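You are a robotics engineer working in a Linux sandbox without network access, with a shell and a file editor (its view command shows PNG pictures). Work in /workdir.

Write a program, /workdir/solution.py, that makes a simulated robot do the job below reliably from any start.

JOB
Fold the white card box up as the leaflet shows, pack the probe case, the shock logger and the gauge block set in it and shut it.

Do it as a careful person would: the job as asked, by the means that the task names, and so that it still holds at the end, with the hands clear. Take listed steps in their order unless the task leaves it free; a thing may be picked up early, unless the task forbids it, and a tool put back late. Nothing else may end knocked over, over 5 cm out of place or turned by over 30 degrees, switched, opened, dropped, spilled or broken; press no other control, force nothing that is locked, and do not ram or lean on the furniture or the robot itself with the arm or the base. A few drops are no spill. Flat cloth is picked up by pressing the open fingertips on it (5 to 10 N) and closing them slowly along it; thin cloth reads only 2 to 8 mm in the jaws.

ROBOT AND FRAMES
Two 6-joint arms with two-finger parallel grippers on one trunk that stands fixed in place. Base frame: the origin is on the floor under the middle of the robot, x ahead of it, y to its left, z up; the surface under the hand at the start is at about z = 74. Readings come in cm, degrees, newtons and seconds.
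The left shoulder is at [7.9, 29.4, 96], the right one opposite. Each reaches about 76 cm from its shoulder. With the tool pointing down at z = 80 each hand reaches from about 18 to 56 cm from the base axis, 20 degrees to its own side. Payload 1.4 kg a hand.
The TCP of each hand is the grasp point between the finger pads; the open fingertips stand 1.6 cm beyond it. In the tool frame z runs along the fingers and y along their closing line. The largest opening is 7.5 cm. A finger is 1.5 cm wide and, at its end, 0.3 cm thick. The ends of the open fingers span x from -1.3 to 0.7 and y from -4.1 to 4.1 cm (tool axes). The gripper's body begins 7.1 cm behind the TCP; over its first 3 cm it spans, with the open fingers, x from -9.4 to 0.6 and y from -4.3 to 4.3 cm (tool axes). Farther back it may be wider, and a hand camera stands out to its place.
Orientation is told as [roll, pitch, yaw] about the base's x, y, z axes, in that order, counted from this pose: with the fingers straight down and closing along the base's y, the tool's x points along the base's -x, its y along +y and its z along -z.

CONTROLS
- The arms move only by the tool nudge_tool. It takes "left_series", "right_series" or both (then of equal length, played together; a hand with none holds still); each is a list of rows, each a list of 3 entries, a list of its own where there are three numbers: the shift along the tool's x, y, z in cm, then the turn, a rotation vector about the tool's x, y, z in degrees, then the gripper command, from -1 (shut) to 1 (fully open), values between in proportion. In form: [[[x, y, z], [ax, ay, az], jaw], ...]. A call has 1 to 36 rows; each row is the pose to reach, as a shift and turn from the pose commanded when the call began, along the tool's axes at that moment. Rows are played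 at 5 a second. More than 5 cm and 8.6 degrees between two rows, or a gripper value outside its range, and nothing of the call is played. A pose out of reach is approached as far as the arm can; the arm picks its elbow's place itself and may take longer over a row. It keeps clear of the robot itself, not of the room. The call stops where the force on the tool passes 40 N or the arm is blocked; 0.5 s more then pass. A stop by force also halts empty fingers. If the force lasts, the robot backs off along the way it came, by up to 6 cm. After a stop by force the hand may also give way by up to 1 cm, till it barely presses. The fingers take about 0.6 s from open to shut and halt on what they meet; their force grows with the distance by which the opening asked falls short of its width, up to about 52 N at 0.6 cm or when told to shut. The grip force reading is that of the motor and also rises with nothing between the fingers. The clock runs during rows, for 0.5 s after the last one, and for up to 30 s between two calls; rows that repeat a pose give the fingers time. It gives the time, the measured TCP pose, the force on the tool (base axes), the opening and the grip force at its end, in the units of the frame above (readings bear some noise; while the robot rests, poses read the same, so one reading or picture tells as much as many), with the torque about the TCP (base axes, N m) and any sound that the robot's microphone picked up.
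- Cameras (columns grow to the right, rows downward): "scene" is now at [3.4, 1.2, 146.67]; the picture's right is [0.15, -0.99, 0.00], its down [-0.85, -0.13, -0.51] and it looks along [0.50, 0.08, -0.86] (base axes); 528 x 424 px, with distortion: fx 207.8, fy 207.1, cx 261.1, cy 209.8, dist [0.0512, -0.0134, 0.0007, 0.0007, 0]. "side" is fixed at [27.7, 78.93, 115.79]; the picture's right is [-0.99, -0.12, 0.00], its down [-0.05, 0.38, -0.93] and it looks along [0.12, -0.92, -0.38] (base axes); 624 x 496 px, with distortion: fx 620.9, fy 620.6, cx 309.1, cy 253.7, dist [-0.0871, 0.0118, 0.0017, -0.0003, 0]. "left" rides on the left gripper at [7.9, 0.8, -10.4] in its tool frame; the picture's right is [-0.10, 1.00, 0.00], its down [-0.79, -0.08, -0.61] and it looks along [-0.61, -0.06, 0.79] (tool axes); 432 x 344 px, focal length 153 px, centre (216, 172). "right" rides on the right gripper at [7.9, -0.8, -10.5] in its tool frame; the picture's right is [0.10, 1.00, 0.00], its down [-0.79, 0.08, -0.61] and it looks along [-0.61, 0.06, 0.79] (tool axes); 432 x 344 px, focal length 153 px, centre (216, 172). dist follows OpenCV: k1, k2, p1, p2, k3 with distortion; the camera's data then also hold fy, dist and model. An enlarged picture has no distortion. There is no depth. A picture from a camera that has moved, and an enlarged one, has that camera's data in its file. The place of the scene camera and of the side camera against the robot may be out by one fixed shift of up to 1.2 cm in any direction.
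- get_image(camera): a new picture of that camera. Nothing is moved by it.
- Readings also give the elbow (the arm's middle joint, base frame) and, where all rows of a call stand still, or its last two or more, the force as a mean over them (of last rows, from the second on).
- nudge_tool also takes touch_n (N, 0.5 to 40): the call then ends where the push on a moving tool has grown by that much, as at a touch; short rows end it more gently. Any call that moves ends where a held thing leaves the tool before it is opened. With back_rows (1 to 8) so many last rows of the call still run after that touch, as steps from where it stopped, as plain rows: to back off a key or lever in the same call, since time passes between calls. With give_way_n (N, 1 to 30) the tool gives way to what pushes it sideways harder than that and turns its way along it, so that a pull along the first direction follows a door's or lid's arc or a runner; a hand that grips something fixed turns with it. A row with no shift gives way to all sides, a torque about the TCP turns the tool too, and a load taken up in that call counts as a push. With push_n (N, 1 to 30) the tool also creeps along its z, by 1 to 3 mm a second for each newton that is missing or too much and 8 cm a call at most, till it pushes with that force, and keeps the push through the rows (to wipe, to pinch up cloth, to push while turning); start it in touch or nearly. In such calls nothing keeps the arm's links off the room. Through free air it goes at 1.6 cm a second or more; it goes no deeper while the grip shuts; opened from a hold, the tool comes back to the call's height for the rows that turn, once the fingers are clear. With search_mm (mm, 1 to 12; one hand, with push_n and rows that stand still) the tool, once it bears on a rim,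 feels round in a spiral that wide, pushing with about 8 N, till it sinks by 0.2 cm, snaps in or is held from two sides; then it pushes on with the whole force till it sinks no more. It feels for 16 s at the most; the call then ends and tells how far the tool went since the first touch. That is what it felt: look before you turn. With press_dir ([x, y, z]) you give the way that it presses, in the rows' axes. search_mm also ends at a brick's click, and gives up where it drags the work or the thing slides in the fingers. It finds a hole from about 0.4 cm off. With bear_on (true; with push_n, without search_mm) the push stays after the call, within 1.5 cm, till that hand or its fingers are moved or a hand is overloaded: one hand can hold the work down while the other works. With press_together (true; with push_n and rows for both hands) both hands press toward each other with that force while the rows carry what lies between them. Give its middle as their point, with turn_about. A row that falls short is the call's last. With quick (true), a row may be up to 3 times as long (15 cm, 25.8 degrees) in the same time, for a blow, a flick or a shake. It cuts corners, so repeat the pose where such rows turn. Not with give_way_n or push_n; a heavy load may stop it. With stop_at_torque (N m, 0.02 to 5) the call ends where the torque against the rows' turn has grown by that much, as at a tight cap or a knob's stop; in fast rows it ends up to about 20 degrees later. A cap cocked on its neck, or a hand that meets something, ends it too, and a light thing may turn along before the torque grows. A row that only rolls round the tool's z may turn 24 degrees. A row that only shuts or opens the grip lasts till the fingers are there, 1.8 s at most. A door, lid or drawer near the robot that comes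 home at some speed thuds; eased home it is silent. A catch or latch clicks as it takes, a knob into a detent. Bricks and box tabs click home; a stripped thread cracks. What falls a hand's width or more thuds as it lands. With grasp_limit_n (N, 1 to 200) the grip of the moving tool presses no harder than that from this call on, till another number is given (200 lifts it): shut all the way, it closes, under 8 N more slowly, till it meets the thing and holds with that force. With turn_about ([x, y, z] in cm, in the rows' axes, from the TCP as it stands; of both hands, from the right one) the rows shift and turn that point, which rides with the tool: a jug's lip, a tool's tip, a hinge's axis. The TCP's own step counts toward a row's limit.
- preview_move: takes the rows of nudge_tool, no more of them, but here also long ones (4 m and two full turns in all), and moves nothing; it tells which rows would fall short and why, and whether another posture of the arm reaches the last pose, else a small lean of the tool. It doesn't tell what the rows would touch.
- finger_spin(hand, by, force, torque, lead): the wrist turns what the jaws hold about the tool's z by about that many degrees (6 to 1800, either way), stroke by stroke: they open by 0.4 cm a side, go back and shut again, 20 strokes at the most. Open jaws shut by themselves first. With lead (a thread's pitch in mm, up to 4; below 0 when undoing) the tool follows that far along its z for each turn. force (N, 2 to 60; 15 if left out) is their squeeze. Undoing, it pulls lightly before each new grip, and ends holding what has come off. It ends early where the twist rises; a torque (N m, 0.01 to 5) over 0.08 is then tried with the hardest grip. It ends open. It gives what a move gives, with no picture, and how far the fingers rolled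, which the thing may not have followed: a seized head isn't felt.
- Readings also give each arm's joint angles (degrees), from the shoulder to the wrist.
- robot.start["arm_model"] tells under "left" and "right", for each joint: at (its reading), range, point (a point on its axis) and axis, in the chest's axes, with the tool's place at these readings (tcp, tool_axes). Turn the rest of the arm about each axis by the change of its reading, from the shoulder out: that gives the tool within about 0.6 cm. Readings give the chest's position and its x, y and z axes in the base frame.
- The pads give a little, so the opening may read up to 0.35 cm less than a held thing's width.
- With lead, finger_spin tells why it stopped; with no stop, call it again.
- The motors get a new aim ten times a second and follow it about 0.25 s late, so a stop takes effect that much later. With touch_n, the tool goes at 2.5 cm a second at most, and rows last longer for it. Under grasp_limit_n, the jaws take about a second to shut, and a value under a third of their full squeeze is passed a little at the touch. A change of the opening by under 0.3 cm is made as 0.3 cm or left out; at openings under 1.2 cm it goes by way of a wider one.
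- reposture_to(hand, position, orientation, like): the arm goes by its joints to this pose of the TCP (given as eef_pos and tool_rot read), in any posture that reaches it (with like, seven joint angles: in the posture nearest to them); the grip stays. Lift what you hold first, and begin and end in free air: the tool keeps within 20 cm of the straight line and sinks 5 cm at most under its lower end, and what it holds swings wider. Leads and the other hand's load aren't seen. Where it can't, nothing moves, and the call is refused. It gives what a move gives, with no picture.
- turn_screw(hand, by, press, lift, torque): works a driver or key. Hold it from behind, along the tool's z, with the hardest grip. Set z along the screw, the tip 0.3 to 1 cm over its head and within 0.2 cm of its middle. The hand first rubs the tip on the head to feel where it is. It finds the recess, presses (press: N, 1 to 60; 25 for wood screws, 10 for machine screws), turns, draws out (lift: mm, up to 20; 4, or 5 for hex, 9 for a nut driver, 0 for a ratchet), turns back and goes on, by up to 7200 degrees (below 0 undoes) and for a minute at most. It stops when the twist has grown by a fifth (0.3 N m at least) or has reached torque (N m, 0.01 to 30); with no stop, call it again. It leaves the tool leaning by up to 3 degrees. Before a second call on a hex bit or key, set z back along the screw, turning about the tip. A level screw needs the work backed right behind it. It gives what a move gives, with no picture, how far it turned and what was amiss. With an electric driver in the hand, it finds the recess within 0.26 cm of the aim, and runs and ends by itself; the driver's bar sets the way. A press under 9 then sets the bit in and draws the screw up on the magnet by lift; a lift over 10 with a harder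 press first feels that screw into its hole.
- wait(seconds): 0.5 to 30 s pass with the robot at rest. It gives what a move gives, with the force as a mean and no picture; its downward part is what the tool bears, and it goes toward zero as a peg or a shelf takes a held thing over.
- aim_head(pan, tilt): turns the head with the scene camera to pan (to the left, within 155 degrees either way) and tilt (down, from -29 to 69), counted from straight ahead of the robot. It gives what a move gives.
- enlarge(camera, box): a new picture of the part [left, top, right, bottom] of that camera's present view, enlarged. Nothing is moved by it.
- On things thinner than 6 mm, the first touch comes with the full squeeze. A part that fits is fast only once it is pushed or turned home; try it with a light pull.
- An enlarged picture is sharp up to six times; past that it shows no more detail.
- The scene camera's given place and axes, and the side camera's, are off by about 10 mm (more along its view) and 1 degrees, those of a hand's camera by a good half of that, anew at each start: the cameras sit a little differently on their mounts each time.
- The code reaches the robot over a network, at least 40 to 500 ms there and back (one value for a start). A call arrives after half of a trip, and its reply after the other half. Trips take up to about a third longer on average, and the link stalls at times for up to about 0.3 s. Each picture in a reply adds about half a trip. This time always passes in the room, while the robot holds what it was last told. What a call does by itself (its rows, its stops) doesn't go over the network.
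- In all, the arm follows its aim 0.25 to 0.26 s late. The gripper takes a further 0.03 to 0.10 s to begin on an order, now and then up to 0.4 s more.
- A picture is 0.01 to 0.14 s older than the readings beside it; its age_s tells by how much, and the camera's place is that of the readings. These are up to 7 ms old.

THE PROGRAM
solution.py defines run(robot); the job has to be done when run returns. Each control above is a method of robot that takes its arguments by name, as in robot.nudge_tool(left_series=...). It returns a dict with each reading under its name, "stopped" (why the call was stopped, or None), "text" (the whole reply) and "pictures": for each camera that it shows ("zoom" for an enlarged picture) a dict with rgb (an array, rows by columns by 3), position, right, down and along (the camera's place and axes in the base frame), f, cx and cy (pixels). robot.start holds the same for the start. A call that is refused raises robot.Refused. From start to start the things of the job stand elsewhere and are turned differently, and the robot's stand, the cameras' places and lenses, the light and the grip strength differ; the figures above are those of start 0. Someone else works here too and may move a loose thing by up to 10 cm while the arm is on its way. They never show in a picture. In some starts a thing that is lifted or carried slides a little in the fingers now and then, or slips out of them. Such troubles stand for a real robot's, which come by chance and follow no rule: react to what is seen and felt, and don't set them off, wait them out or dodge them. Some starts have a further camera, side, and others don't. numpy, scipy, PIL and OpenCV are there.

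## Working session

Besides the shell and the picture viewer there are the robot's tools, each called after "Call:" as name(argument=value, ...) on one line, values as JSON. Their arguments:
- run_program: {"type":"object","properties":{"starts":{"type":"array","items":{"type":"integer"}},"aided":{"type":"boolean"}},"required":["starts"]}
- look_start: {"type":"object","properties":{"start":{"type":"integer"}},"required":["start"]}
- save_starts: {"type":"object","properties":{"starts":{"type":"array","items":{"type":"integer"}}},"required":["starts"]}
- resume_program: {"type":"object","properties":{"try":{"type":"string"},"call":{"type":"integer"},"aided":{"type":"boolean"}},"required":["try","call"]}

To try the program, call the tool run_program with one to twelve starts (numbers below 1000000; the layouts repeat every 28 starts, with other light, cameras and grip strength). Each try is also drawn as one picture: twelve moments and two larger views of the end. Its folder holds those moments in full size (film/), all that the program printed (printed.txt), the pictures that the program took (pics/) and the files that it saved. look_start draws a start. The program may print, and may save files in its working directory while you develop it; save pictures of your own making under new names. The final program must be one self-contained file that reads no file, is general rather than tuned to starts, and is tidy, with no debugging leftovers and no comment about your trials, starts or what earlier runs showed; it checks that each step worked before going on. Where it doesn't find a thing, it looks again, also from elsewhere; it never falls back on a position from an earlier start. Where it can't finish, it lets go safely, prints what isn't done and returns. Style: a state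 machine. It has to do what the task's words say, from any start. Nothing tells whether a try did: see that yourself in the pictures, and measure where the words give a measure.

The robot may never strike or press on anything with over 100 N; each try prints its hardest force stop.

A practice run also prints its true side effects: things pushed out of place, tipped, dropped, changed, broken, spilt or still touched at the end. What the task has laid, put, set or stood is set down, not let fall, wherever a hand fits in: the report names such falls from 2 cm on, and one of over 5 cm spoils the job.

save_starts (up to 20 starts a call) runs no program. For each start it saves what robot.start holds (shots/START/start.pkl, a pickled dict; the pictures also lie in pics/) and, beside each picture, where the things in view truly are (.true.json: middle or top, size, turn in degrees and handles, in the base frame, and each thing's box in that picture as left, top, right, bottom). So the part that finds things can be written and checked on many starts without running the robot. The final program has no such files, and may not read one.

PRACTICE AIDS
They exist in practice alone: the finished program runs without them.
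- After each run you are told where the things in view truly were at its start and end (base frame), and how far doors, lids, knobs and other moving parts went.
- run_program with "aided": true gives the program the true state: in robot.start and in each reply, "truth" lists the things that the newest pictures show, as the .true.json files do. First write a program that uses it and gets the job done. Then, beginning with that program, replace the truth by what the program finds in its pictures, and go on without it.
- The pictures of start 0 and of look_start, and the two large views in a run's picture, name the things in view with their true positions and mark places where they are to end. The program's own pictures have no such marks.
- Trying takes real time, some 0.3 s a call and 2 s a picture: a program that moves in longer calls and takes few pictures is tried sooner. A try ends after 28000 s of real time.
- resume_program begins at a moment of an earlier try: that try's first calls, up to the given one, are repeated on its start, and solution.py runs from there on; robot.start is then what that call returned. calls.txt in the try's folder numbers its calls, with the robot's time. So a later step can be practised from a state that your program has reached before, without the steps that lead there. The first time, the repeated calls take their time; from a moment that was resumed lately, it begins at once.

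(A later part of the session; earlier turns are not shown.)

Call:
resume_program(try="086_start8", call=20)

```text
start 8: the program ran to its end; ended at 64 s after 16 calls; force stops 0; side effects: none; picture: runs/087_start8/film.png
truly, at the start (base frame, cm): white card box middle [50.6, -22.5, 74.1], turned 169.0 degrees; probe case middle [48.4, 9.7, 75.4], turned 98.0 degrees; white card box inside top [50.6, -22.6, 74.3], turned 169.0 degrees; shock logger middle [55.9, 11.2, 75.4], turned 105.0 degrees; gauge block set middle [40.8, 8.3, 75.3], turned 103.0 degrees; white card box right side middle [39.2, -20.3, 74.1], turned to 0.0 degrees (shut 90.0, open 0.0); white card box right front ear middle [41.2, -9.8, 74.1], turned to -0.0 degrees (shut 90.0, open 0.0); white card box right back ear middle [37.3, -30.7, 74.1], turned to 0.0 degrees (shut 90.0, open 0.0); white card box front wall middle [52.6, -12.0, 74.1], turned to -0.0 degrees (shut 90.0, open 0.0); white card box back wall middle [48.6, -32.9, 74.1], turned to -0.0 degrees (shut 90.0, open 0.0); white card box wall top middle [53.1, -9.3, 74.1], turned to -0.0 degrees (shut 90.0, open 0.0); white card box inner wall middle [53.6, -6.6, 74.1], turned to -0.0 degrees (shut 90.0, open 0.0); white card box right lid wing middle [36.3, -41.2, 74.1], turned to 0.0 degrees (shut 90.0, open 0.0); white card box lid middle [46.8, -42.8, 74.1], turned to 0.0 degrees (shut 90.0, open 0.0); white card box left side middle [62.0, -24.6, 74.1], turned to 0.0 degrees (shut 90.0, open 0.0); white card box left front ear middle [64.0, -14.0, 74.1], turned to -0.0 degrees (shut 90.0, open 0.0)
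truly, at the end (base frame, cm): white card box middle [48.1, -22.6, 74.1], turned 170.0 degrees; probe case middle [48.4, 9.7, 75.4], turned 98.0 degrees; white card box inside top [48.1, -22.8, 74.3], turned 170.0 degrees; shock logger middle [55.9, 11.2, 75.4], turned 105.0 degrees; gauge block set middle [40.8, 8.3, 75.3], turned 103.0 degrees; white card box inner wall middle [50.9, -6.7, 74.2], turned to -0.0 degrees (shut 90.0, open 0.0); white card box wall top middle [50.4, -9.4, 74.2], turned to -0.0 degrees (shut 90.0, open 0.0); white card box front wall middle [49.9, -12.2, 74.2], turned to 0.1 degrees (shut 90.0, open 0.0); white card box right front ear middle [38.5, -10.1, 74.2], turned to 0.0 degrees (shut 90.0, open 0.0); white card box left front ear middle [61.4, -14.0, 74.2], turned to 0.0 degrees (shut 90.0, open 0.0); goods tray middle [48.4, 9.7, 74.5], turned 101.0 degrees; white card box right side middle [36.7, -20.6, 74.2], turned to 0.1 degrees (shut 90.0, open 0.0); white card box left side middle [59.6, -24.6, 74.2], turned to 0.1 degrees (shut 90.0, open 0.0); white card box back wall middle [46.3, -33.1, 74.2], turned to 0.0 degrees (shut 90.0, open 0.0); white card box right back ear middle [34.9, -31.1, 74.2], turned to 0.1 degrees (shut 90.0, open 0.0); white card box left back ear middle [57.7, -35.0, 74.2], turned to 0.1 degrees (shut 90.0, open 0.0)
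truly, parts that move: white card box right side turns from 90 (shut) to 0 (open) degrees: 0 at the start, 0 to 0.1 on the way, 0.1 at the end; white card box right front ear turns from 90 (shut) to 0 (open) degrees: -0 at the start, -0 to -0 on the way, 0 at the end; white card box right back ear turns from 90 (shut) to 0 (open) degrees: 0 at the start, 0 to 0.1 on the way, 0.1 at the end; white card box front wall turns from 90 (shut) to 0 (open) degrees: -0 at the start, -0 to 0.1 on the way, 0.1 at the end; white card box back wall turns from 90 (shut) to 0 (open) degrees: -0 at the start, -0 to -0 on the way, 0 at the end; white card box wall top turns from 90 (shut) to 0 (open) degrees: -0 at the start, -0 to -0 on the way, -0 at the end; white card box inner wall turns from 90 (shut) to 0 (open) degrees: -0 at the start, -0 to -0 on the way, -0 at the end; white card box right lid wing turns from 90 (shut) to 0 (open) degrees: 0 at the start, 0 to 0.1 on the way, 0.1 at the end
49.5 [51.17, -6.7, 84.41] [35.6, 72.6, 0.0, 22.3, 62.4, 68.5, -37.9]
pic None [49.48  5.46 89.59]
51.3 [50.78, -6.6, 84.4] [35.7, 72.1, 0.0, 23.0, 63.0, 68.5, -37.9]
pic None [49.4   5.54 89.41]
53.1 [50.79, -6.61, 84.4] [35.7, 72.2, 0.0, 23.0, 63.0, 68.5, -37.9]
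pic None [49.4   5.54 89.41]
54.8 [50.79, -6.61, 84.4] [35.7, 72.2, 0.0, 23.0, 63.0, 68.5, -37.9]
pic None [49.41  5.53 89.41]
56.6 [50.8, -6.62, 84.4] [35.7, 72.2, 0.0, 22.9, 63.0, 68.5, -37.9]
pic None [49.41  5.53 89.4 ]
58.4 [50.8, -6.62, 84.4] [35.7, 72.2, 0.0, 22.9, 63.0, 68.5, -37.9]
pic None [49.41  5.52 89.4 ]
60.2 [50.8, -6.63, 84.4] [35.7, 72.2, 0.0, 22.9, 63.0, 68.5, -37.9]
pic None [49.41  5.52 89.4 ]
62.0 [50.81, -6.63, 84.4] [35.7, 72.3, 0.0, 22.9, 63.0, 68.5, -37.9]
pic None [49.42  5.52 89.4 ]
63.7 [50.81, -6.64, 84.4] [35.7, 72.3, 0.0, 22.8, 63.0, 68.5, -37.9]
taken
```

```bash
cd /workdir; ls runs/087_start8/pics | head -30; python3 - <<'E'
import cv2,glob,numpy as np
fs=sorted(glob.glob('/workdir/runs/087_start8/pics/*_left.png'))
print(fs)
ims=[cv2.imread(f) for f in fs[-8:-4]]
cv2.imwrite('/tmp/a.png',np.vstack([np.hstack(ims[:2]),np.hstack(ims[2:])]))
E
```

```text
029_left.json
029_left.png
031_left.json
031_left.png
033_left.json
033_left.png
036_left.json
036_left.png
038_left.json
038_left.png
040_left.json
040_left.png
043_left.json
043_left.png
045_left.json
045_left.png
['/workdir/runs/087_start8/pics/029_left.png', '/workdir/runs/087_start8/pics/031_left.png', '/workdir/runs/087_start8/pics/033_left.png', '/workdir/runs/087_start8/pics/036_left.png', '/workdir/runs/087_start8/pics/038_left.png', '/workdir/runs/087_start8/pics/040_left.png', '/workdir/runs/087_start8/pics/043_left.png', '/workdir/runs/087_start8/pics/045_left.png']
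```

View /tmp/a.png

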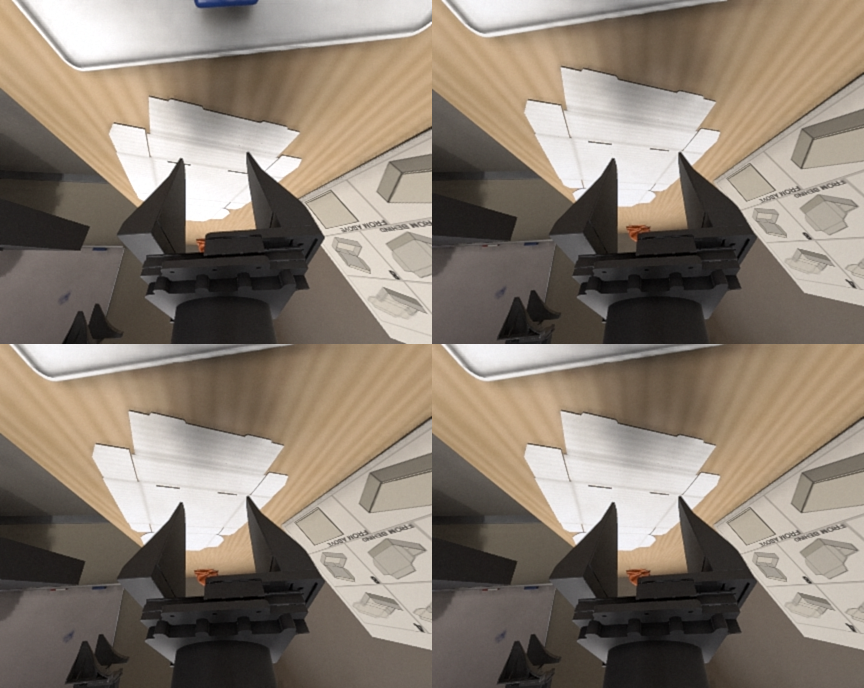

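```bash
cd /workdir; awk '/checkpoint raise_back_wall/{on=1} on' runs/086_start0/log.txt | sed -E 's/ (s[+-]|fe[+-]|be[+-]|F|T|I)=[-0-9]+\??(\([-0-9]+\))?//g' | cut -c1-200; tail -12 runs/086_start0/printed.txt | cut -c1-300; ls runs/086_start0
```

```text
== checkpoint raise_back_wall call 358 t 901 real 1421
901 #358 place lid: [ 42.5 -13.2  86.7] 104.2 -> [ 40. -11.  90.] 0.6
914 #362 look r m0.85 box 41.8 -13.2 y87 t0 (+0.5 +0.1 +0)| fl=71? w+=100 w-=95?
922 #366 look r m0.88 box 39.7 -11.0 y90 t0 (+0.5 +0.0 +0)| fl=71? w+=100 w-=95?
922 #366 place lid: [ 40.2 -11.   90.3] 0.5 -> [ 40. -11.  90.] 0.6
932 #369 look l m0.85 box 39.7 -11.0 y90 t0 (+0.4 +0.2 +1)| fl=71? w+=100? w-=95?
934 #371 look l m0.75 box 39.7 -11.0 y90 t0 (+0.4 +0.2 +1)| fl=71? w+=100? w-=95?
943 #374 look r m0.79 box 39.7 -11.0 y90 t0 (+0.4 +0.2 +1)| fl=71 w+=100? w-=95?
953 #377 lid lifted: l [ 2.3 -3.1  0.3] [2.3 2.9 0.4] w6.0 g0 F[ 2  2 20] r [-22.1   2.2  15.1] [-22.3   2.2  15.3] w0.2 g22 F[-2  1 -1]  L=13(0) fl=69 w+=100 w-=95?
961 #381 look r m0.88 box 39.7 -11.0 y90 t0 (+0.6 +0.1 +0)| B=10 L=3? fl=70 w+=100? w-=95?
973 #386 back up: l [ 2.4 -3.1  0.4] [2.4 2.9 0.4] w6.0 g0 F[ 2  1 19] r [-3.9  2.3 17.5] [-3.9  2.3 17.5] w0.0 g40 F[-3  0  0]  B=90(9) L=19(0) fl=70 w+=100 w-=95?
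997 #393 tell [0.76 0.78 0.73]: l [13.   0.3  8.9] [ 6.6  0.4 12.7] w7.5 g0 F[-2 -1  0]  B=44 L=7? fl=70? w+=100 w-=95?
   told box 39.7 -11.1 y90 t0 (+0.6 +0.2 +0)| B=44 L=7? fl=70? w+=100 w-=95?
== checkpoint pack call 393 t 997 real 1623
   goods gauge block set [48.6, 23.4, 75.3] -86.0 0 err (array([-0.3,  0.8]), 0)
   goods gauge block set [48.6, 23.4, 75.3] -86.0 0 err (array([ 0.1, -0.4]), -1)
   goods gauge block set [48.6, 23.4, 75.3] -86.0 0 err (array([ 0. , -0.3]), 0)
1017 #400 look l m0.80 box 39.7 -11.1 y90 t0 (+0.7 +0.2 +0)| B=44 L=7? fl=70? w+=100? w-=95
1021 #402 put: l [ 0.5 -7.9  1.2] [ 0.5 -3.4  1.2] w4.5 g37 F[1 1 2]  B=44 L=7? fl=70? w+=100? w-=95
1024 #404 look l m0.87 box 40.1 -10.9 y89 t0 (+0.6 +0.2 +0)| B=43 L=7? fl=70? w+=100? w-=94
   goods gauge block set [44.8, -10.1, 75.2] -89.0 0 err (array([ 0.4, -0.6]), -3)
   goods shock logger [33.2, 22.9, 75.4] -84.0 0 err (array([-0.3,  0.8]), -1)
   goods shock logger [33.2, 22.9, 75.4] -84.0 0 err (array([-0.1, -0. ]), 0)
   goods shock logger [33.2, 22.9, 75.4] -84.0 0 err (array([-0.2, -0.1]), -1)
   >> #411 stopped in row 5 (left hand): the held thing left the tool; the commanded pose is now the measured one
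1038 #413 TROUBLE the shock logger slipped from the grip: l [25.7  7.1  7.4] [25.7  7.1  7.4] w0.0 g0 F[0 0 1]  B=43? L=7? fl=70 w+=100 w-=94?
1046 #418 survey [39.2 -8.8 89. ] 0.72
1052 #421 look r m0.77 box 40.1 -10.9 y89 t0 (+0.7 +0.7 +0)| B=43? L=7 fl=70? w+=100 w-=94
== again pack
   goods shock logger [33.2, 22.2, 75.4] -86.0 0 err (array([-0.3,  0.8]), -1)
   goods shock logger [33.2, 22.2, 75.4] -86.0 0 err (array([-0.2, -0.2]), -2)
   goods shock logger [33.2, 22.2, 75.4] -86.0 0 err (array([-0.2, -0.1]), -1)
1071 #429 look l m0.81 box 40.1 -10.9 y89 t0 (+0.4 +0.4 +0)| B=43 L=7? fl=70? w+=100 w-=94?
1075 #431 put: l [0.7 2.8 1.1] [0.7 6.9 1.1] w4.2 g35 F[-1 -1  2]  B=43 L=7? fl=70? w+=100 w-=94?
1078 #433 look l m0.87 box 39.7 -10.8 y90 t0 (+0.5 +0.5 +0)| B=43 L=7? fl=70? w+=100 w-=94?
   goods shock logger [34.6, -10.2, 75.3] -89.0 0 err (array([0.4, 0.1]), -1)
   goods probe case [40.9, 23.1, 75.4] -91.0 0 err (array([-0.3,  0.9]), -3)
   goods probe case [40.9, 23.1, 75.4] -91.0 0 err (array([-0.3,  0.2]), 0)
   goods probe case [40.9, 23.1, 75.4] -91.0 0 err (array([-0.4,  0.3]), -1)
1091 #441 look l m0.84 box 39.7 -10.8 y90 t0 (+0.5 +0.5 +0)| B=43 L=7 fl=70? w+=100? w-=94?
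1095 #443 put: l [ 0.3 -2.1  1.3] [0.3 1.3 1.3] w3.4 g36 F[-1 -2  2]  B=43 L=7 fl=70? w+=100? w-=94?
1097 #445 look l m0.90 box 39.7 -10.8 y90 t0 (+0.5 +0.5 +0)| B=43 L=7 fl=70? w+=100? w-=94?
   goods probe case [39.6, -10.7, 75.3] -89.0 0 err (array([ 0.4, -1.1]), -1)
== checkpoint shut call 446 t 1097 real 1768
1110 #451 look l m0.74 box 39.7 -10.8 y90 t0 (+0.5 +0.5 +0)| B=43? L=7 fl=70 w+=100 w-=94
1120 #454 ajar: l [ 8.8 -0.1  2.7] [ 6.8 -0.1  4.7] w2.9 g0 F[1 0 0] r [ 1.7  1.2 10.4] [ 1.7  1.2 10.4] w0.0 g40 F[0 5 2]  B=90(40) L=61(8) fl=70 w+=100 w-=94
1126 #457 flap in: l [8.8 0.1 3.1] [7.1 0.1 3.9] w1.9 g0 F[2 3 0] r [2.5 1.3 7.4] [2.5 1.3 7.4] w0.0 g40 F[-2  0  5]  B=90(40) L=77(8) fl=108(72) w+=100 w-=94
1132 #460 lid down: l [13.1 -0.2  7.2] [10.9 -0.1  9.3] w3.0 g0 F[-1 -1 -1] r [2.2 1.7 4.9] [2.2 1.7 4.9] w0.0 g40 F[ 0 -1  2]  B=88(40) L=94(8) fl=86(72) w+=99 w-=94?
1150 #467 tell [0.87 0.92 0.48 0.45]: l [13.  -0.2  9. ] [ 6.5 -0.1 12.8] w7.5 g0 F[3 4 0]  B=88? L=94 fl=86 w+=99 w-=94
   told box 39.8 -10.0 y91 t0 (+0.5 +0.3 -1)| B=88? L=94 fl=86 w+=99 w-=94
1150 #468 end: l [13.  -0.2  9. ] [ 6.5 -0.1 12.8] w7.5 g0 F[3 4 0]  B=88? L=94 fl=86 w+=99 w-=94
real 1884 t 1166
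calls.txt
ck_find_blank.b64
ck_fold_back_ears.b64
ck_fold_front_ears.b64
ck_fold_sides.b64
ck_fold_wings_and_flap.b64
ck_pack.b64
ck_raise_back_wall.b64
ck_raise_front_wall.b64
ck_roll_inner_wall.b64
ck_shut.b64
ck_start_inner_wall.b64
film
film.png
log.txt
looks.pkl
pics
printed.txt
solution.py
```

```bash
cd /workdir; grep -h "out of reach\|cannot reach" runs/08[3-6]*/log.txt | cut -c1-260 | head -20; grep -h -B4 -A3 "out of reach" runs/086_start0/log.txt | cut -c1-220; grep -h "look . m0.[0-6]" runs/08[56]*/log.txt | awk '{print $5}' | sort | uniq -c | tr '\n' ' '
```

```text
   >> #241 right hand out of reach, approached as far as the arm can: row 16 (row 16: the arm would meet the other arm; short by 0.5 cm and 4.0 degrees)
   >> #243 left hand out of reach, approached as far as the arm can: row 1 (row 1: the arm would meet the other arm; short by 0.6 cm and 1.0 degrees)
   >> #352 right hand out of reach, approached as far as the arm can: row 15 (row 15: the arm would meet the other arm; short by 0.3 cm and 2.0 degrees)
   >> #354 left hand out of reach, approached as far as the arm can: row 1 (row 1: the arm would meet the other arm; short by 0.8 cm and 1.0 degrees)
   >> #386 right hand out of reach, approached as far as the arm can: row 17 (row 17: the arm would meet the other arm; short by 0.8 cm and 6.0 degrees)
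488 #274 TROUBLE the left hand cannot reach [ 57. -10.  83.]: l [5.5 2.5 4.9] [0.7 3.8 4.7] w5.0 g0 F[ 1  0 -2] r [-5.   3.3  0.6] [-4.9 -2.7  0.5] w6.0 g0 F[-6  7 26]  s+=84 fe+=89 be+=-14 s-=91 fe-=-24 be-=-24
569 #325 TROUBLE the left hand cannot reach [56. -7. 83.]: l [5.8 1.5 4.9] [1.2 3.5 4.8] w5.0 g0 F[ 0  0 -3] r [-4.8  2.8  0.9] [-4.8 -3.3  0.8] w6.1 g1 F[-3  1 27]  s+=84 fe+=89 be+=-14 s-=90 fe-=-24 be-=-24
628 #251 TROUBLE the right hand cannot reach [ 53. -24.  83.]: l [ 8.2 -0.4  2. ] [ 7.3 -0.4  2. ] w0.9 g52 F[ 0 -1  7] r [-9.1  4.7  8.2] [-9.1  4.7  8.2] w0.0 g38 F[0 0 0]  F=90 T=86 I=95 s+=89 fe+=90 be+=92 s-=90 fe-=90 be-=-23?
   >> #260 left hand out of reach, approached as far as the arm can: row 14 (row 14: the arm would meet the other arm; short by 0.6 cm and 0.0 degrees)
   >> #262 left hand out of reach, approached as far as the arm can: row 2 (row 2: the arm would meet the other arm; short by 2.2 cm and 0.0 degrees)
606 #250 TROUBLE the left hand cannot reach [ 39. -11.  83.]: l [8.1 2.5 8.3] [4.  2.5 8.2] w4.0 g4 F[ 1  1 -2]  F=84(89) T=62(72) I=75(107) s+=89 fe+=89 be+=-13 s-=90 fe-=89 be-=-20
   >> #61 left hand out of reach, approached as far as the arm can: row 13 (row 13: the arm would meet the other arm; short by 0.4 cm and 1.0 degrees)
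   >> #63 left hand out of reach, approached as far as the arm can: row 1 (row 1: the arm would meet the other arm; short by 2.1 cm and 0.0 degrees)
   >> #64 right hand out of reach, approached as far as the arm can: row 4 (row 4: the arm would meet the robot's body; short by 3.0 cm and 6.0 degrees) / stopped in row 4 (right hand): the arm was blocked (arm
595 #245 TROUBLE the right hand cannot reach [ 54. -24.  83.]: l [ 8.4 -0.2  2. ] [ 7.5 -0.2  2. ] w0.9 g54 F[-1  0  8] r [-9.   4.6  8.1] [-9.   4.6  8.1] w0.0 g41 F[0 0 0]  F=90 T=86 I=95 s+=90 fe+=90 be+=92 s-=90 fe-=90 be-=-30?
   >> #258 left hand out of reach, approached as far as the arm can: row 15 (row 15: the arm would meet the other arm; short by 3.0 cm and 2.0 degrees)
   >> #260 left hand out of reach, approached as far as the arm can: row 1 (row 1: the arm would meet the other arm; short by 2.4 cm and 0.0 degrees)
   >> #63 left hand out of reach, approached as far as the arm can: row 1 (row 1: the arm would meet the other arm; short by 2.2 cm and 0.0 degrees)
   >> #79 left hand out of reach, approached as far as the arm can: row 14 (row 14: the arm would meet the other arm; short by 0.8 cm and 1.0 degrees)
   >> #436 left hand out of reach, approached as far as the arm can: row 11 (row 11: the arm would meet the robot's body; short by 0.6 cm and 0.0 degrees)
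49 #25 look r m0.96 box 39.1 -13.5 y89 t0 (+0.4 +0.1 +1)| s+=11
52 #27 look r m0.89 box 39.1 -13.5 y89 t0 (+0.4 +0.1 +1)| s+=11
66 #32 look r m0.95 box 39.1 -13.5 y90 t0 (+0.5 +0.2 +1)| s+=27
69 #34 look r m0.89 box 39.1 -13.5 y90 t0 (+0.4 +0.2 +0)| s+=27
   >> #39 right hand out of reach, approached as far as the arm can: row 1 (row 1: joint 4 at its end (1 is at the shoulder); short by 1.4 cm and 2.0 degrees)
86 #40 TROUBLE the right hand was held up on its way: l [17.  -2.7  0.8] [14.8  2.9  0.8] w6.0 g0 F[0 0 1] r [-2.2 14.2 14.5] [-2.5  7.9 10.5] w7.5 g0 F[-1  1  0]  s+=64(28)
95 #45 survey [ 38.8 -12.   89. ] 0.91
101 #48 look r m0.77 box 39.3 -13.8 y89 t0 (+0.4 -0.1 +1)| s+=64(28)
      1 m0.03       1 m0.05       2 m0.12       1 m0.14       1 m0.15       1 m0.21       1 m0.22       2 m0.24       1 m0.25       2 m0.26       1 m0.28       1 m0.29       3 m0.31       1 m0.35       1 m0.38       1 m0.42       1 m0.43       1 m0.45       1 m0.48       2 m0.51       1 m0.58       1 m0.59       2 m0.60       5 m0.61       3 m0.63       1 m0.64       2 m0.65      10 m0.66       6 m0.67       7 m0.68       5 m0.69 
```

```bash
cd /workdir; sed -n 33,41p runs/086_start0/calls.txt; cat > solution.py <<'E'
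import numpy as np
def run(robot):
    r=robot.start
    print(r['text'])
    r=robot.nudge_tool(right_series=[[[0,0,0],[0,0,0],1]]*3); print(r['right_eef_pos'],r['right_tool_rot'],r['right_joint angles'])
E
```

```text
33 69.3 s nudge_tool
34 69.7 s get_image
35 72.6 s nudge_tool
36 80.0 s nudge_tool
37 82.4 s nudge_tool
38 85.5 s nudge_tool
39 86.7 s nudge_tool
40 87.0 s get_image
41 90.1 s nudge_tool
```

Call:
resume_program(try="086_start0", call=38)

```text
start 0: the program ran to its end; ended at 87 s after 1 calls; force stops 0; side effects: none; picture: runs/088_start0/film.png
truly, at the start (base frame, cm): white card box middle [39.1, -13.5, 74.1], turned 180.0 degrees; probe case middle [40.9, 23.1, 75.4], turned -91.0 degrees; white card box inside top [39.1, -13.7, 74.3], turned 180.0 degrees; shock logger middle [33.2, 22.9, 75.4], turned -84.0 degrees; gauge block set middle [48.6, 23.4, 75.3], turned -86.0 degrees; white card box right front ear middle [27.6, -2.6, 74.1], turned to -0.0 degrees (shut 90.0, open 0.0); white card box right side middle [27.5, -13.4, 74.1], turned to 0.0 degrees (shut 90.0, open 0.0); white card box front wall middle [39.2, -2.9, 74.1], turned to -0.0 degrees (shut 90.0, open 0.0); white card box wall top middle [39.2, -0.1, 74.1], turned to -0.0 degrees (shut 90.0, open 0.0); goods tray middle [40.9, 23.1, 74.5], turned -88.0 degrees; white card box inner wall middle [39.2, 2.7, 74.1], turned to 0.0 degrees (shut 90.0, open 0.0); white card box right back ear middle [27.4, -24.0, 74.1], turned to 0.0 degrees (shut 90.0, open 0.0); white card box back wall middle [39.0, -24.1, 74.1], turned to -0.0 degrees (shut 90.0, open 0.0); white card box left front ear middle [50.8, -2.8, 74.1], turned to -0.0 degrees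 (shut 90.0, open 0.0); white card box left side middle [50.7, -13.6, 74.1], turned to 0.0 degrees (shut 90.0, open 0.0); white card box right lid wing middle [28.3, -34.4, 74.1], turned to 0.0 degrees (shut 90.0, open 0.0)
truly, at the end (base frame, cm): white card box middle [39.3, -13.8, 74.2], turned 179.0 degrees; probe case middle [40.9, 23.1, 75.4], turned -91.0 degrees; white card box inside top [39.3, -14.0, 74.3], turned 179.0 degrees; shock logger middle [33.2, 22.9, 75.4], turned -84.0 degrees; gauge block set middle [48.6, 23.4, 75.3], turned -86.0 degrees; white card box inner wall middle [39.5, 2.3, 74.3], turned to 1.4 degrees (shut 90.0, open 0.0); white card box wall top middle [39.5, -0.4, 74.2], turned to 1.3 degrees (shut 90.0, open 0.0); white card box front wall middle [39.4, -3.2, 74.2], turned to -0.0 degrees (shut 90.0, open 0.0); white card box right side middle [29.1, -13.7, 76.4], turned to 64.3 degrees (shut 90.0, open 0.0); white card box right front ear middle [29.2, -2.9, 76.4], turned to 0.0 degrees (shut 90.0, open 0.0); white card box right back ear middle [28.9, -24.3, 76.4], turned to 0.0 degrees (shut 90.0, open 0.0); white card box left front ear middle [51.0, -3.2, 74.2], turned to 0.5 degrees (shut 90.0, open 0.0); white card box back wall middle [39.1, -24.4, 74.2], turned to -0.0 degrees (shut 90.0, open 0.0); goods tray middle [40.9, 23.1, 74.5], turned -88.0 degrees; white card box left side middle [50.9, -14.0, 74.2], turned to 0.6 degrees (shut 90.0, open 0.0); white card box right lid wing middle [28.4, -34.7, 74.2], turned to 0.0 degrees (shut 90.0, open 0.0)
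truly, parts that move: white card box right front ear turns from 90 (shut) to 0 (open) degrees: -0 at the start, -0 to -0 on the way, 0 at the end; white card box right side turns from 90 (shut) to 0 (open) degrees: 0 at the start, 0 to 116.1 on the way, 64.3 at the end; white card box front wall turns from 90 (shut) to 0 (open) degrees: -0 at the start, -0 to -0 on the way, -0 at the end; white card box wall top turns from 90 (shut) to 0 (open) degrees: -0 at the start, -0.3 to 1.3 on the way, 1.3 at the end; white card box inner wall turns from 90 (shut) to 0 (open) degrees: 0 at the start, 0 to 1.4 on the way, 1.4 at the end; white card box right back ear turns from 90 (shut) to 0 (open) degrees: 0 at the start, 0 to 0.1 on the way, 0 at the end; white card box back wall turns from 90 (shut) to 0 (open) degrees: -0 at the start, -0 to 0.1 on the way, -0 at the end; white card box left front ear turns from 90 (shut) to 0 (open) degrees: -0 at the start, -0 to 0.5 on the way, 0.5 at the end
t: 85.5
left_eef_pos: [39.29, 2.7, 76.19]
left_tool_rot: [1.2, -25.6, -72.0]
left_wrist_force: [-0.1, -0.4, 0.6]
left_ft_torque: [-0.08, -0.02, -0.01]
left_gripper_width: 6.0
left_finger_force: 0.1
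left_joint angles: [37.3, 38.6, 0.0, 106.6, 12.6, 76.8, -31.9]
left_elbow: [20.69, 18.8, 116.59]
right_eef_pos: [29.1, -16.09, 87.21]
right_tool_rot: [33.4, 5.3, 90.1]
right_wrist_force: [4.4, 1.7, -0.9]
right_ft_torque: [0.01, 0.05, 0.03]
right_gripper_width: 7.47
right_finger_force: 0.0
right_joint angles: [31.2, 38.3, 0.0, 88.3, 85.0, 77.3, -60.8]
right_elbow: [21.69, -20.51, 116.7]
right joints allow a turn about the tool's z of: [180.0, -50.0]
chest position: [0.02, 0.0, 95.99]
chest axes: [[1.0, 0.0, 0.0], [0.0, 1.0, 0.0], [0.0, 0.0, 1.0]]
head pan, tilt: [-5.0, 58.1]
[29.08, -16.1, 87.18] [33.5, 5.3, 90.0] [31.2, 38.3, 0.0, 88.4, 84.9, 77.3, -60.8]
```

```bash
cd /workdir; cat > solution.py <<'E'
def run(robot):
    print('\n'.join(l for l in robot.start['text'].split('\n') if not l.startswith(('chest','head','left_ft','right_ft','left_elbow','right_elbow','left_j','left_g','left_f','left_t'))))
E
sed -n 1,14p runs/086_start0/log.txt | cut -c1-200
```

```text
== checkpoint find_blank call 0 t 0 real 0
5 #4 survey [ 38.8 -12.   89. ] 0.95
10 #7 look r m0.95 box 39.1 -13.5 y90 t0 (+0.3 +0.4 +0)| 
20 #11 look l m0.92 box 39.1 -13.5 y90 t0 (+0.5 -0.2 +0)| 
== checkpoint fold_sides call 11 t 20 real 22
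20 #11 place side+: [ 39.6 -13.7  89.6] 0.8 -> [ 40.   -12.    89.62] 0.6
20 #11 place side-: [ 39.6 -13.7  89.6] 0.8 -> [ 40.   -12.    89.62] 0.6
20 #11 place side+: [ 39.6 -13.7  89.6] 0.8 -> [ 40.   -12.    89.62] 0.6
23 #13 look l m0.95 box 39.1 -13.5 y90 t0 (+0.5 -0.1 +1)| 
25 #15 look l m0.95 box 39.1 -13.5 y90 t0 (+0.5 -0.1 +1)| 
33 #18 look r m0.96 box 39.1 -13.5 y90 t0 (+0.5 +0.1 +1)| 
35 #20 look r m0.91 box 39.1 -13.5 y90 t0 (+0.5 +0.1 +0)| 
49 #25 look r m0.96 box 39.1 -13.5 y89 t0 (+0.4 +0.1 +1)| s+=11
52 #27 look r m0.89 box 39.1 -13.5 y89 t0 (+0.4 +0.1 +1)| s+=11
```

Call:
resume_program(try="086_start0", call=36)

```text
start 0: the program ran to its end; ended at 80 s after 0 calls; force stops 0; side effects: cal box inner is still touched; cal box right side is still touched; picture: runs/089_start0/film.png
truly, at the start (base frame, cm): white card box middle [39.1, -13.5, 74.1], turned 180.0 degrees; probe case middle [40.9, 23.1, 75.4], turned -91.0 degrees; white card box inside top [39.1, -13.7, 74.3], turned 180.0 degrees; shock logger middle [33.2, 22.9, 75.4], turned -84.0 degrees; gauge block set middle [48.6, 23.4, 75.3], turned -86.0 degrees; white card box right front ear middle [27.6, -2.6, 74.1], turned to -0.0 degrees (shut 90.0, open 0.0); white card box right side middle [27.5, -13.4, 74.1], turned to 0.0 degrees (shut 90.0, open 0.0); white card box front wall middle [39.2, -2.9, 74.1], turned to -0.0 degrees (shut 90.0, open 0.0); white card box wall top middle [39.2, -0.1, 74.1], turned to -0.0 degrees (shut 90.0, open 0.0); goods tray middle [40.9, 23.1, 74.5], turned -88.0 degrees; white card box inner wall middle [39.2, 2.7, 74.1], turned to 0.0 degrees (shut 90.0, open 0.0); white card box right back ear middle [27.4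, -24.0, 74.1], turned to 0.0 degrees (shut 90.0, open 0.0); white card box back wall middle [39.0, -24.1, 74.1], turned to -0.0 degrees (shut 90.0, open 0.0); white card box left front ear middle [50.8, -2.8, 74.1], turned to -0.0 degrees (shut 90.0, open 0.0); white card box left side middle [50.7, -13.6, 74.1], turned to 0.0 degrees (shut 90.0, open 0.0); white card box right lid wing middle [28.3, -34.4, 74.1], turned to 0.0 degrees (shut 90.0, open 0.0)
truly, at the end (base frame, cm): white card box middle [39.1, -13.5, 74.1], turned 179.0 degrees; probe case middle [40.9, 23.1, 75.4], turned -91.0 degrees; white card box inside top [39.1, -13.7, 74.3], turned 179.0 degrees; shock logger middle [33.2, 22.9, 75.4], turned -84.0 degrees; gauge block set middle [48.6, 23.4, 75.3], turned -86.0 degrees; white card box inner wall middle [39.3, 2.6, 74.1], turned to 0.4 degrees (shut 90.0, open 0.0); white card box right side middle [29.1, -13.4, 76.5], turned to 70.1 degrees (shut 90.0, open 0.0); white card box wall top middle [39.2, -0.1, 74.1], turned to -0.3 degrees (shut 90.0, open 0.0); white card box front wall middle [39.2, -2.9, 74.2], turned to -0.0 degrees (shut 90.0, open 0.0); white card box right back ear middle [29.0, -24.0, 76.4], turned to 0.0 degrees (shut 90.0, open 0.0); white card box right front ear middle [29.2, -2.7, 76.5], turned to 0.0 degrees (shut 90.0, open 0.0); white card box back wall middle [39.0, -24.1, 74.2], turned to 0.1 degrees (shut 90.0, open 0.0); white card box left front ear middle [50.8, -2.9, 74.2], turned to 0.0 degrees (shut 90.0, open 0.0); white card box right lid wing middle [28.3, -34.5, 74.2], turned to 0.0 degrees (shut 90.0, open 0.0); goods tray middle [40.9, 23.1, 74.5], turned -88.0 degrees; white card box lid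 middle [38.9, -34.2, 74.2], turned to -0.1 degrees (shut 90.0, open 0.0)
truly, parts that move: white card box right front ear turns from 90 (shut) to 0 (open) degrees: -0 at the start, -0 to -0 on the way, 0 at the end; white card box right side turns from 90 (shut) to 0 (open) degrees: 0 at the start, 0 to 73.2 on the way, 70.1 at the end; white card box front wall turns from 90 (shut) to 0 (open) degrees: -0 at the start, -0 to -0 on the way, -0 at the end; white card box wall top turns from 90 (shut) to 0 (open) degrees: -0 at the start, -0.3 to -0 on the way, -0.3 at the end; white card box inner wall turns from 90 (shut) to 0 (open) degrees: 0 at the start, 0 to 0.4 on the way, 0.4 at the end; white card box right back ear turns from 90 (shut) to 0 (open) degrees: 0 at the start, 0 to 0.1 on the way, 0 at the end; white card box back wall turns from 90 (shut) to 0 (open) degrees: -0 at the start, -0 to 0.1 on the way, 0.1 at the end; white card box left front ear turns from 90 (shut) to 0 (open) degrees: -0 at the start, -0 to -0 on the way, 0 at the end
t: 80.0
left_eef_pos: [38.95, 3.09, 75.71]
left_wrist_force: [-0.4, 1.2, 15.9]
right_eef_pos: [30.11, -16.28, 77.35]
right_tool_rot: [41.2, 2.1, 90.8]
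right_wrist_force: [-3.5, 0.4, 9.4]
right_gripper_width: 4.2
right_finger_force: 2.4
right_joint angles: [28.1, 56.7, 0.0, 83.7, 78.2, 73.8, -67.6]
right joints allow a turn about the tool's z of: [190.0, -40.0]
```

Call:
resume_program(try="086_start0", call=37)

```text
start 0: the program ran to its end; ended at 83 s after 0 calls; force stops 0; side effects: cal box right side is still touched; picture: runs/090_start0/film.png
truly, at the start (base frame, cm): white card box middle [39.1, -13.5, 74.1], turned 180.0 degrees; probe case middle [40.9, 23.1, 75.4], turned -91.0 degrees; white card box inside top [39.1, -13.7, 74.3], turned 180.0 degrees; shock logger middle [33.2, 22.9, 75.4], turned -84.0 degrees; gauge block set middle [48.6, 23.4, 75.3], turned -86.0 degrees; white card box right front ear middle [27.6, -2.6, 74.1], turned to -0.0 degrees (shut 90.0, open 0.0); white card box right side middle [27.5, -13.4, 74.1], turned to 0.0 degrees (shut 90.0, open 0.0); white card box front wall middle [39.2, -2.9, 74.1], turned to -0.0 degrees (shut 90.0, open 0.0); white card box wall top middle [39.2, -0.1, 74.1], turned to -0.0 degrees (shut 90.0, open 0.0); goods tray middle [40.9, 23.1, 74.5], turned -88.0 degrees; white card box inner wall middle [39.2, 2.7, 74.1], turned to 0.0 degrees (shut 90.0, open 0.0); white card box right back ear middle [27.4, -24.0, 74.1], turned to 0.0 degrees (shut 90.0, open 0.0); white card box back wall middle [39.0, -24.1, 74.1], turned to -0.0 degrees (shut 90.0, open 0.0); white card box left front ear middle [50.8, -2.8, 74.1], turned to -0.0 degrees (shut 90.0, open 0.0); white card box left side middle [50.7, -13.6, 74.1], turned to 0.0 degrees (shut 90.0, open 0.0); white card box right lid wing middle [28.3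, -34.4, 74.1], turned to 0.0 degrees (shut 90.0, open 0.0)
truly, at the end (base frame, cm): white card box middle [38.9, -13.7, 74.3], turned 179.0 degrees; probe case middle [40.9, 23.1, 75.4], turned -91.0 degrees; white card box inside top [38.9, -13.9, 74.4], turned 179.0 degrees; shock logger middle [33.2, 22.9, 75.4], turned -84.0 degrees; gauge block set middle [48.6, 23.4, 75.3], turned -86.0 degrees; white card box inner wall middle [39.1, 2.4, 74.3], turned to 0.9 degrees (shut 90.0, open 0.0); white card box right side middle [31.2, -13.6, 76.4], turned to 126.3 degrees (shut 90.0, open 0.0); white card box wall top middle [39.0, -0.3, 74.3], turned to 0.4 degrees (shut 90.0, open 0.0); white card box front wall middle [39.0, -3.1, 74.3], turned to -0.3 degrees (shut 90.0, open 0.0); white card box right back ear middle [31.1, -24.2, 76.3], turned to 0.0 degrees (shut 90.0, open 0.0); white card box right front ear middle [31.3, -2.9, 76.4], turned to 0.0 degrees (shut 90.0, open 0.0); white card box back wall middle [38.8, -24.4, 74.3], turned to 0.2 degrees (shut 90.0, open 0.0); white card box left front ear middle [50.6, -3.1, 74.2], turned to 0.5 degrees (shut 90.0, open 0.0); white card box right lid wing middle [28.1, -34.7, 74.4], turned to 0.0 degrees (shut 90.0, open 0.0); white card box left side middle [50.5, -13.8, 74.2], turned to 0.5 degrees (shut 90.0, open 0.0); white card box lid middle [38.7, -34.4, 74.3], turned to 0.0 degrees (shut 90.0, open 0.0)
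truly, parts that move: white card box right front ear turns from 90 (shut) to 0 (open) degrees: -0 at the start, -0 to -0 on the way, 0 at the end; white card box right side turns from 90 (shut) to 0 (open) degrees: 0 at the start, 0 to 126.3 on the way, 126.3 at the end; white card box front wall turns from 90 (shut) to 0 (open) degrees: -0 at the start, -0.3 to -0 on the way, -0.3 at the end; white card box wall top turns from 90 (shut) to 0 (open) degrees: -0 at the start, -0.3 to 0.4 on the way, 0.4 at the end; white card box inner wall turns from 90 (shut) to 0 (open) degrees: 0 at the start, 0 to 0.9 on the way, 0.9 at the end; white card box right back ear turns from 90 (shut) to 0 (open) degrees: 0 at the start, 0 to 0 on the way, 0 at the end; white card box back wall turns from 90 (shut) to 0 (open) degrees: -0 at the start, -0 to 0.2 on the way, 0.2 at the end; white card box left front ear turns from 90 (shut) to 0 (open) degrees: -0 at the start, -0 to 0.5 on the way, 0.5 at the end
t: 82.4
left_eef_pos: [38.95, 3.09, 75.71]
left_wrist_force: [-0.6, 1.6, 16.4]
left_mean force: [-1.0, 1.14, 16.48]
right_eef_pos: [31.41, -15.98, 76.73]
right_tool_rot: [38.4, 1.4, 91.9]
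right_wrist_force: [-1.9, -1.1, 7.1]
right_mean force: [1.16, 0.47, 19.99]
right_gripper_width: 1.3
right_finger_force: 2.7
right_joint angles: [28.2, 57.2, 0.0, 82.1, 76.5, 75.0, -68.0]
right joints allow a turn about the tool's z of: [190.0, -40.0]
```

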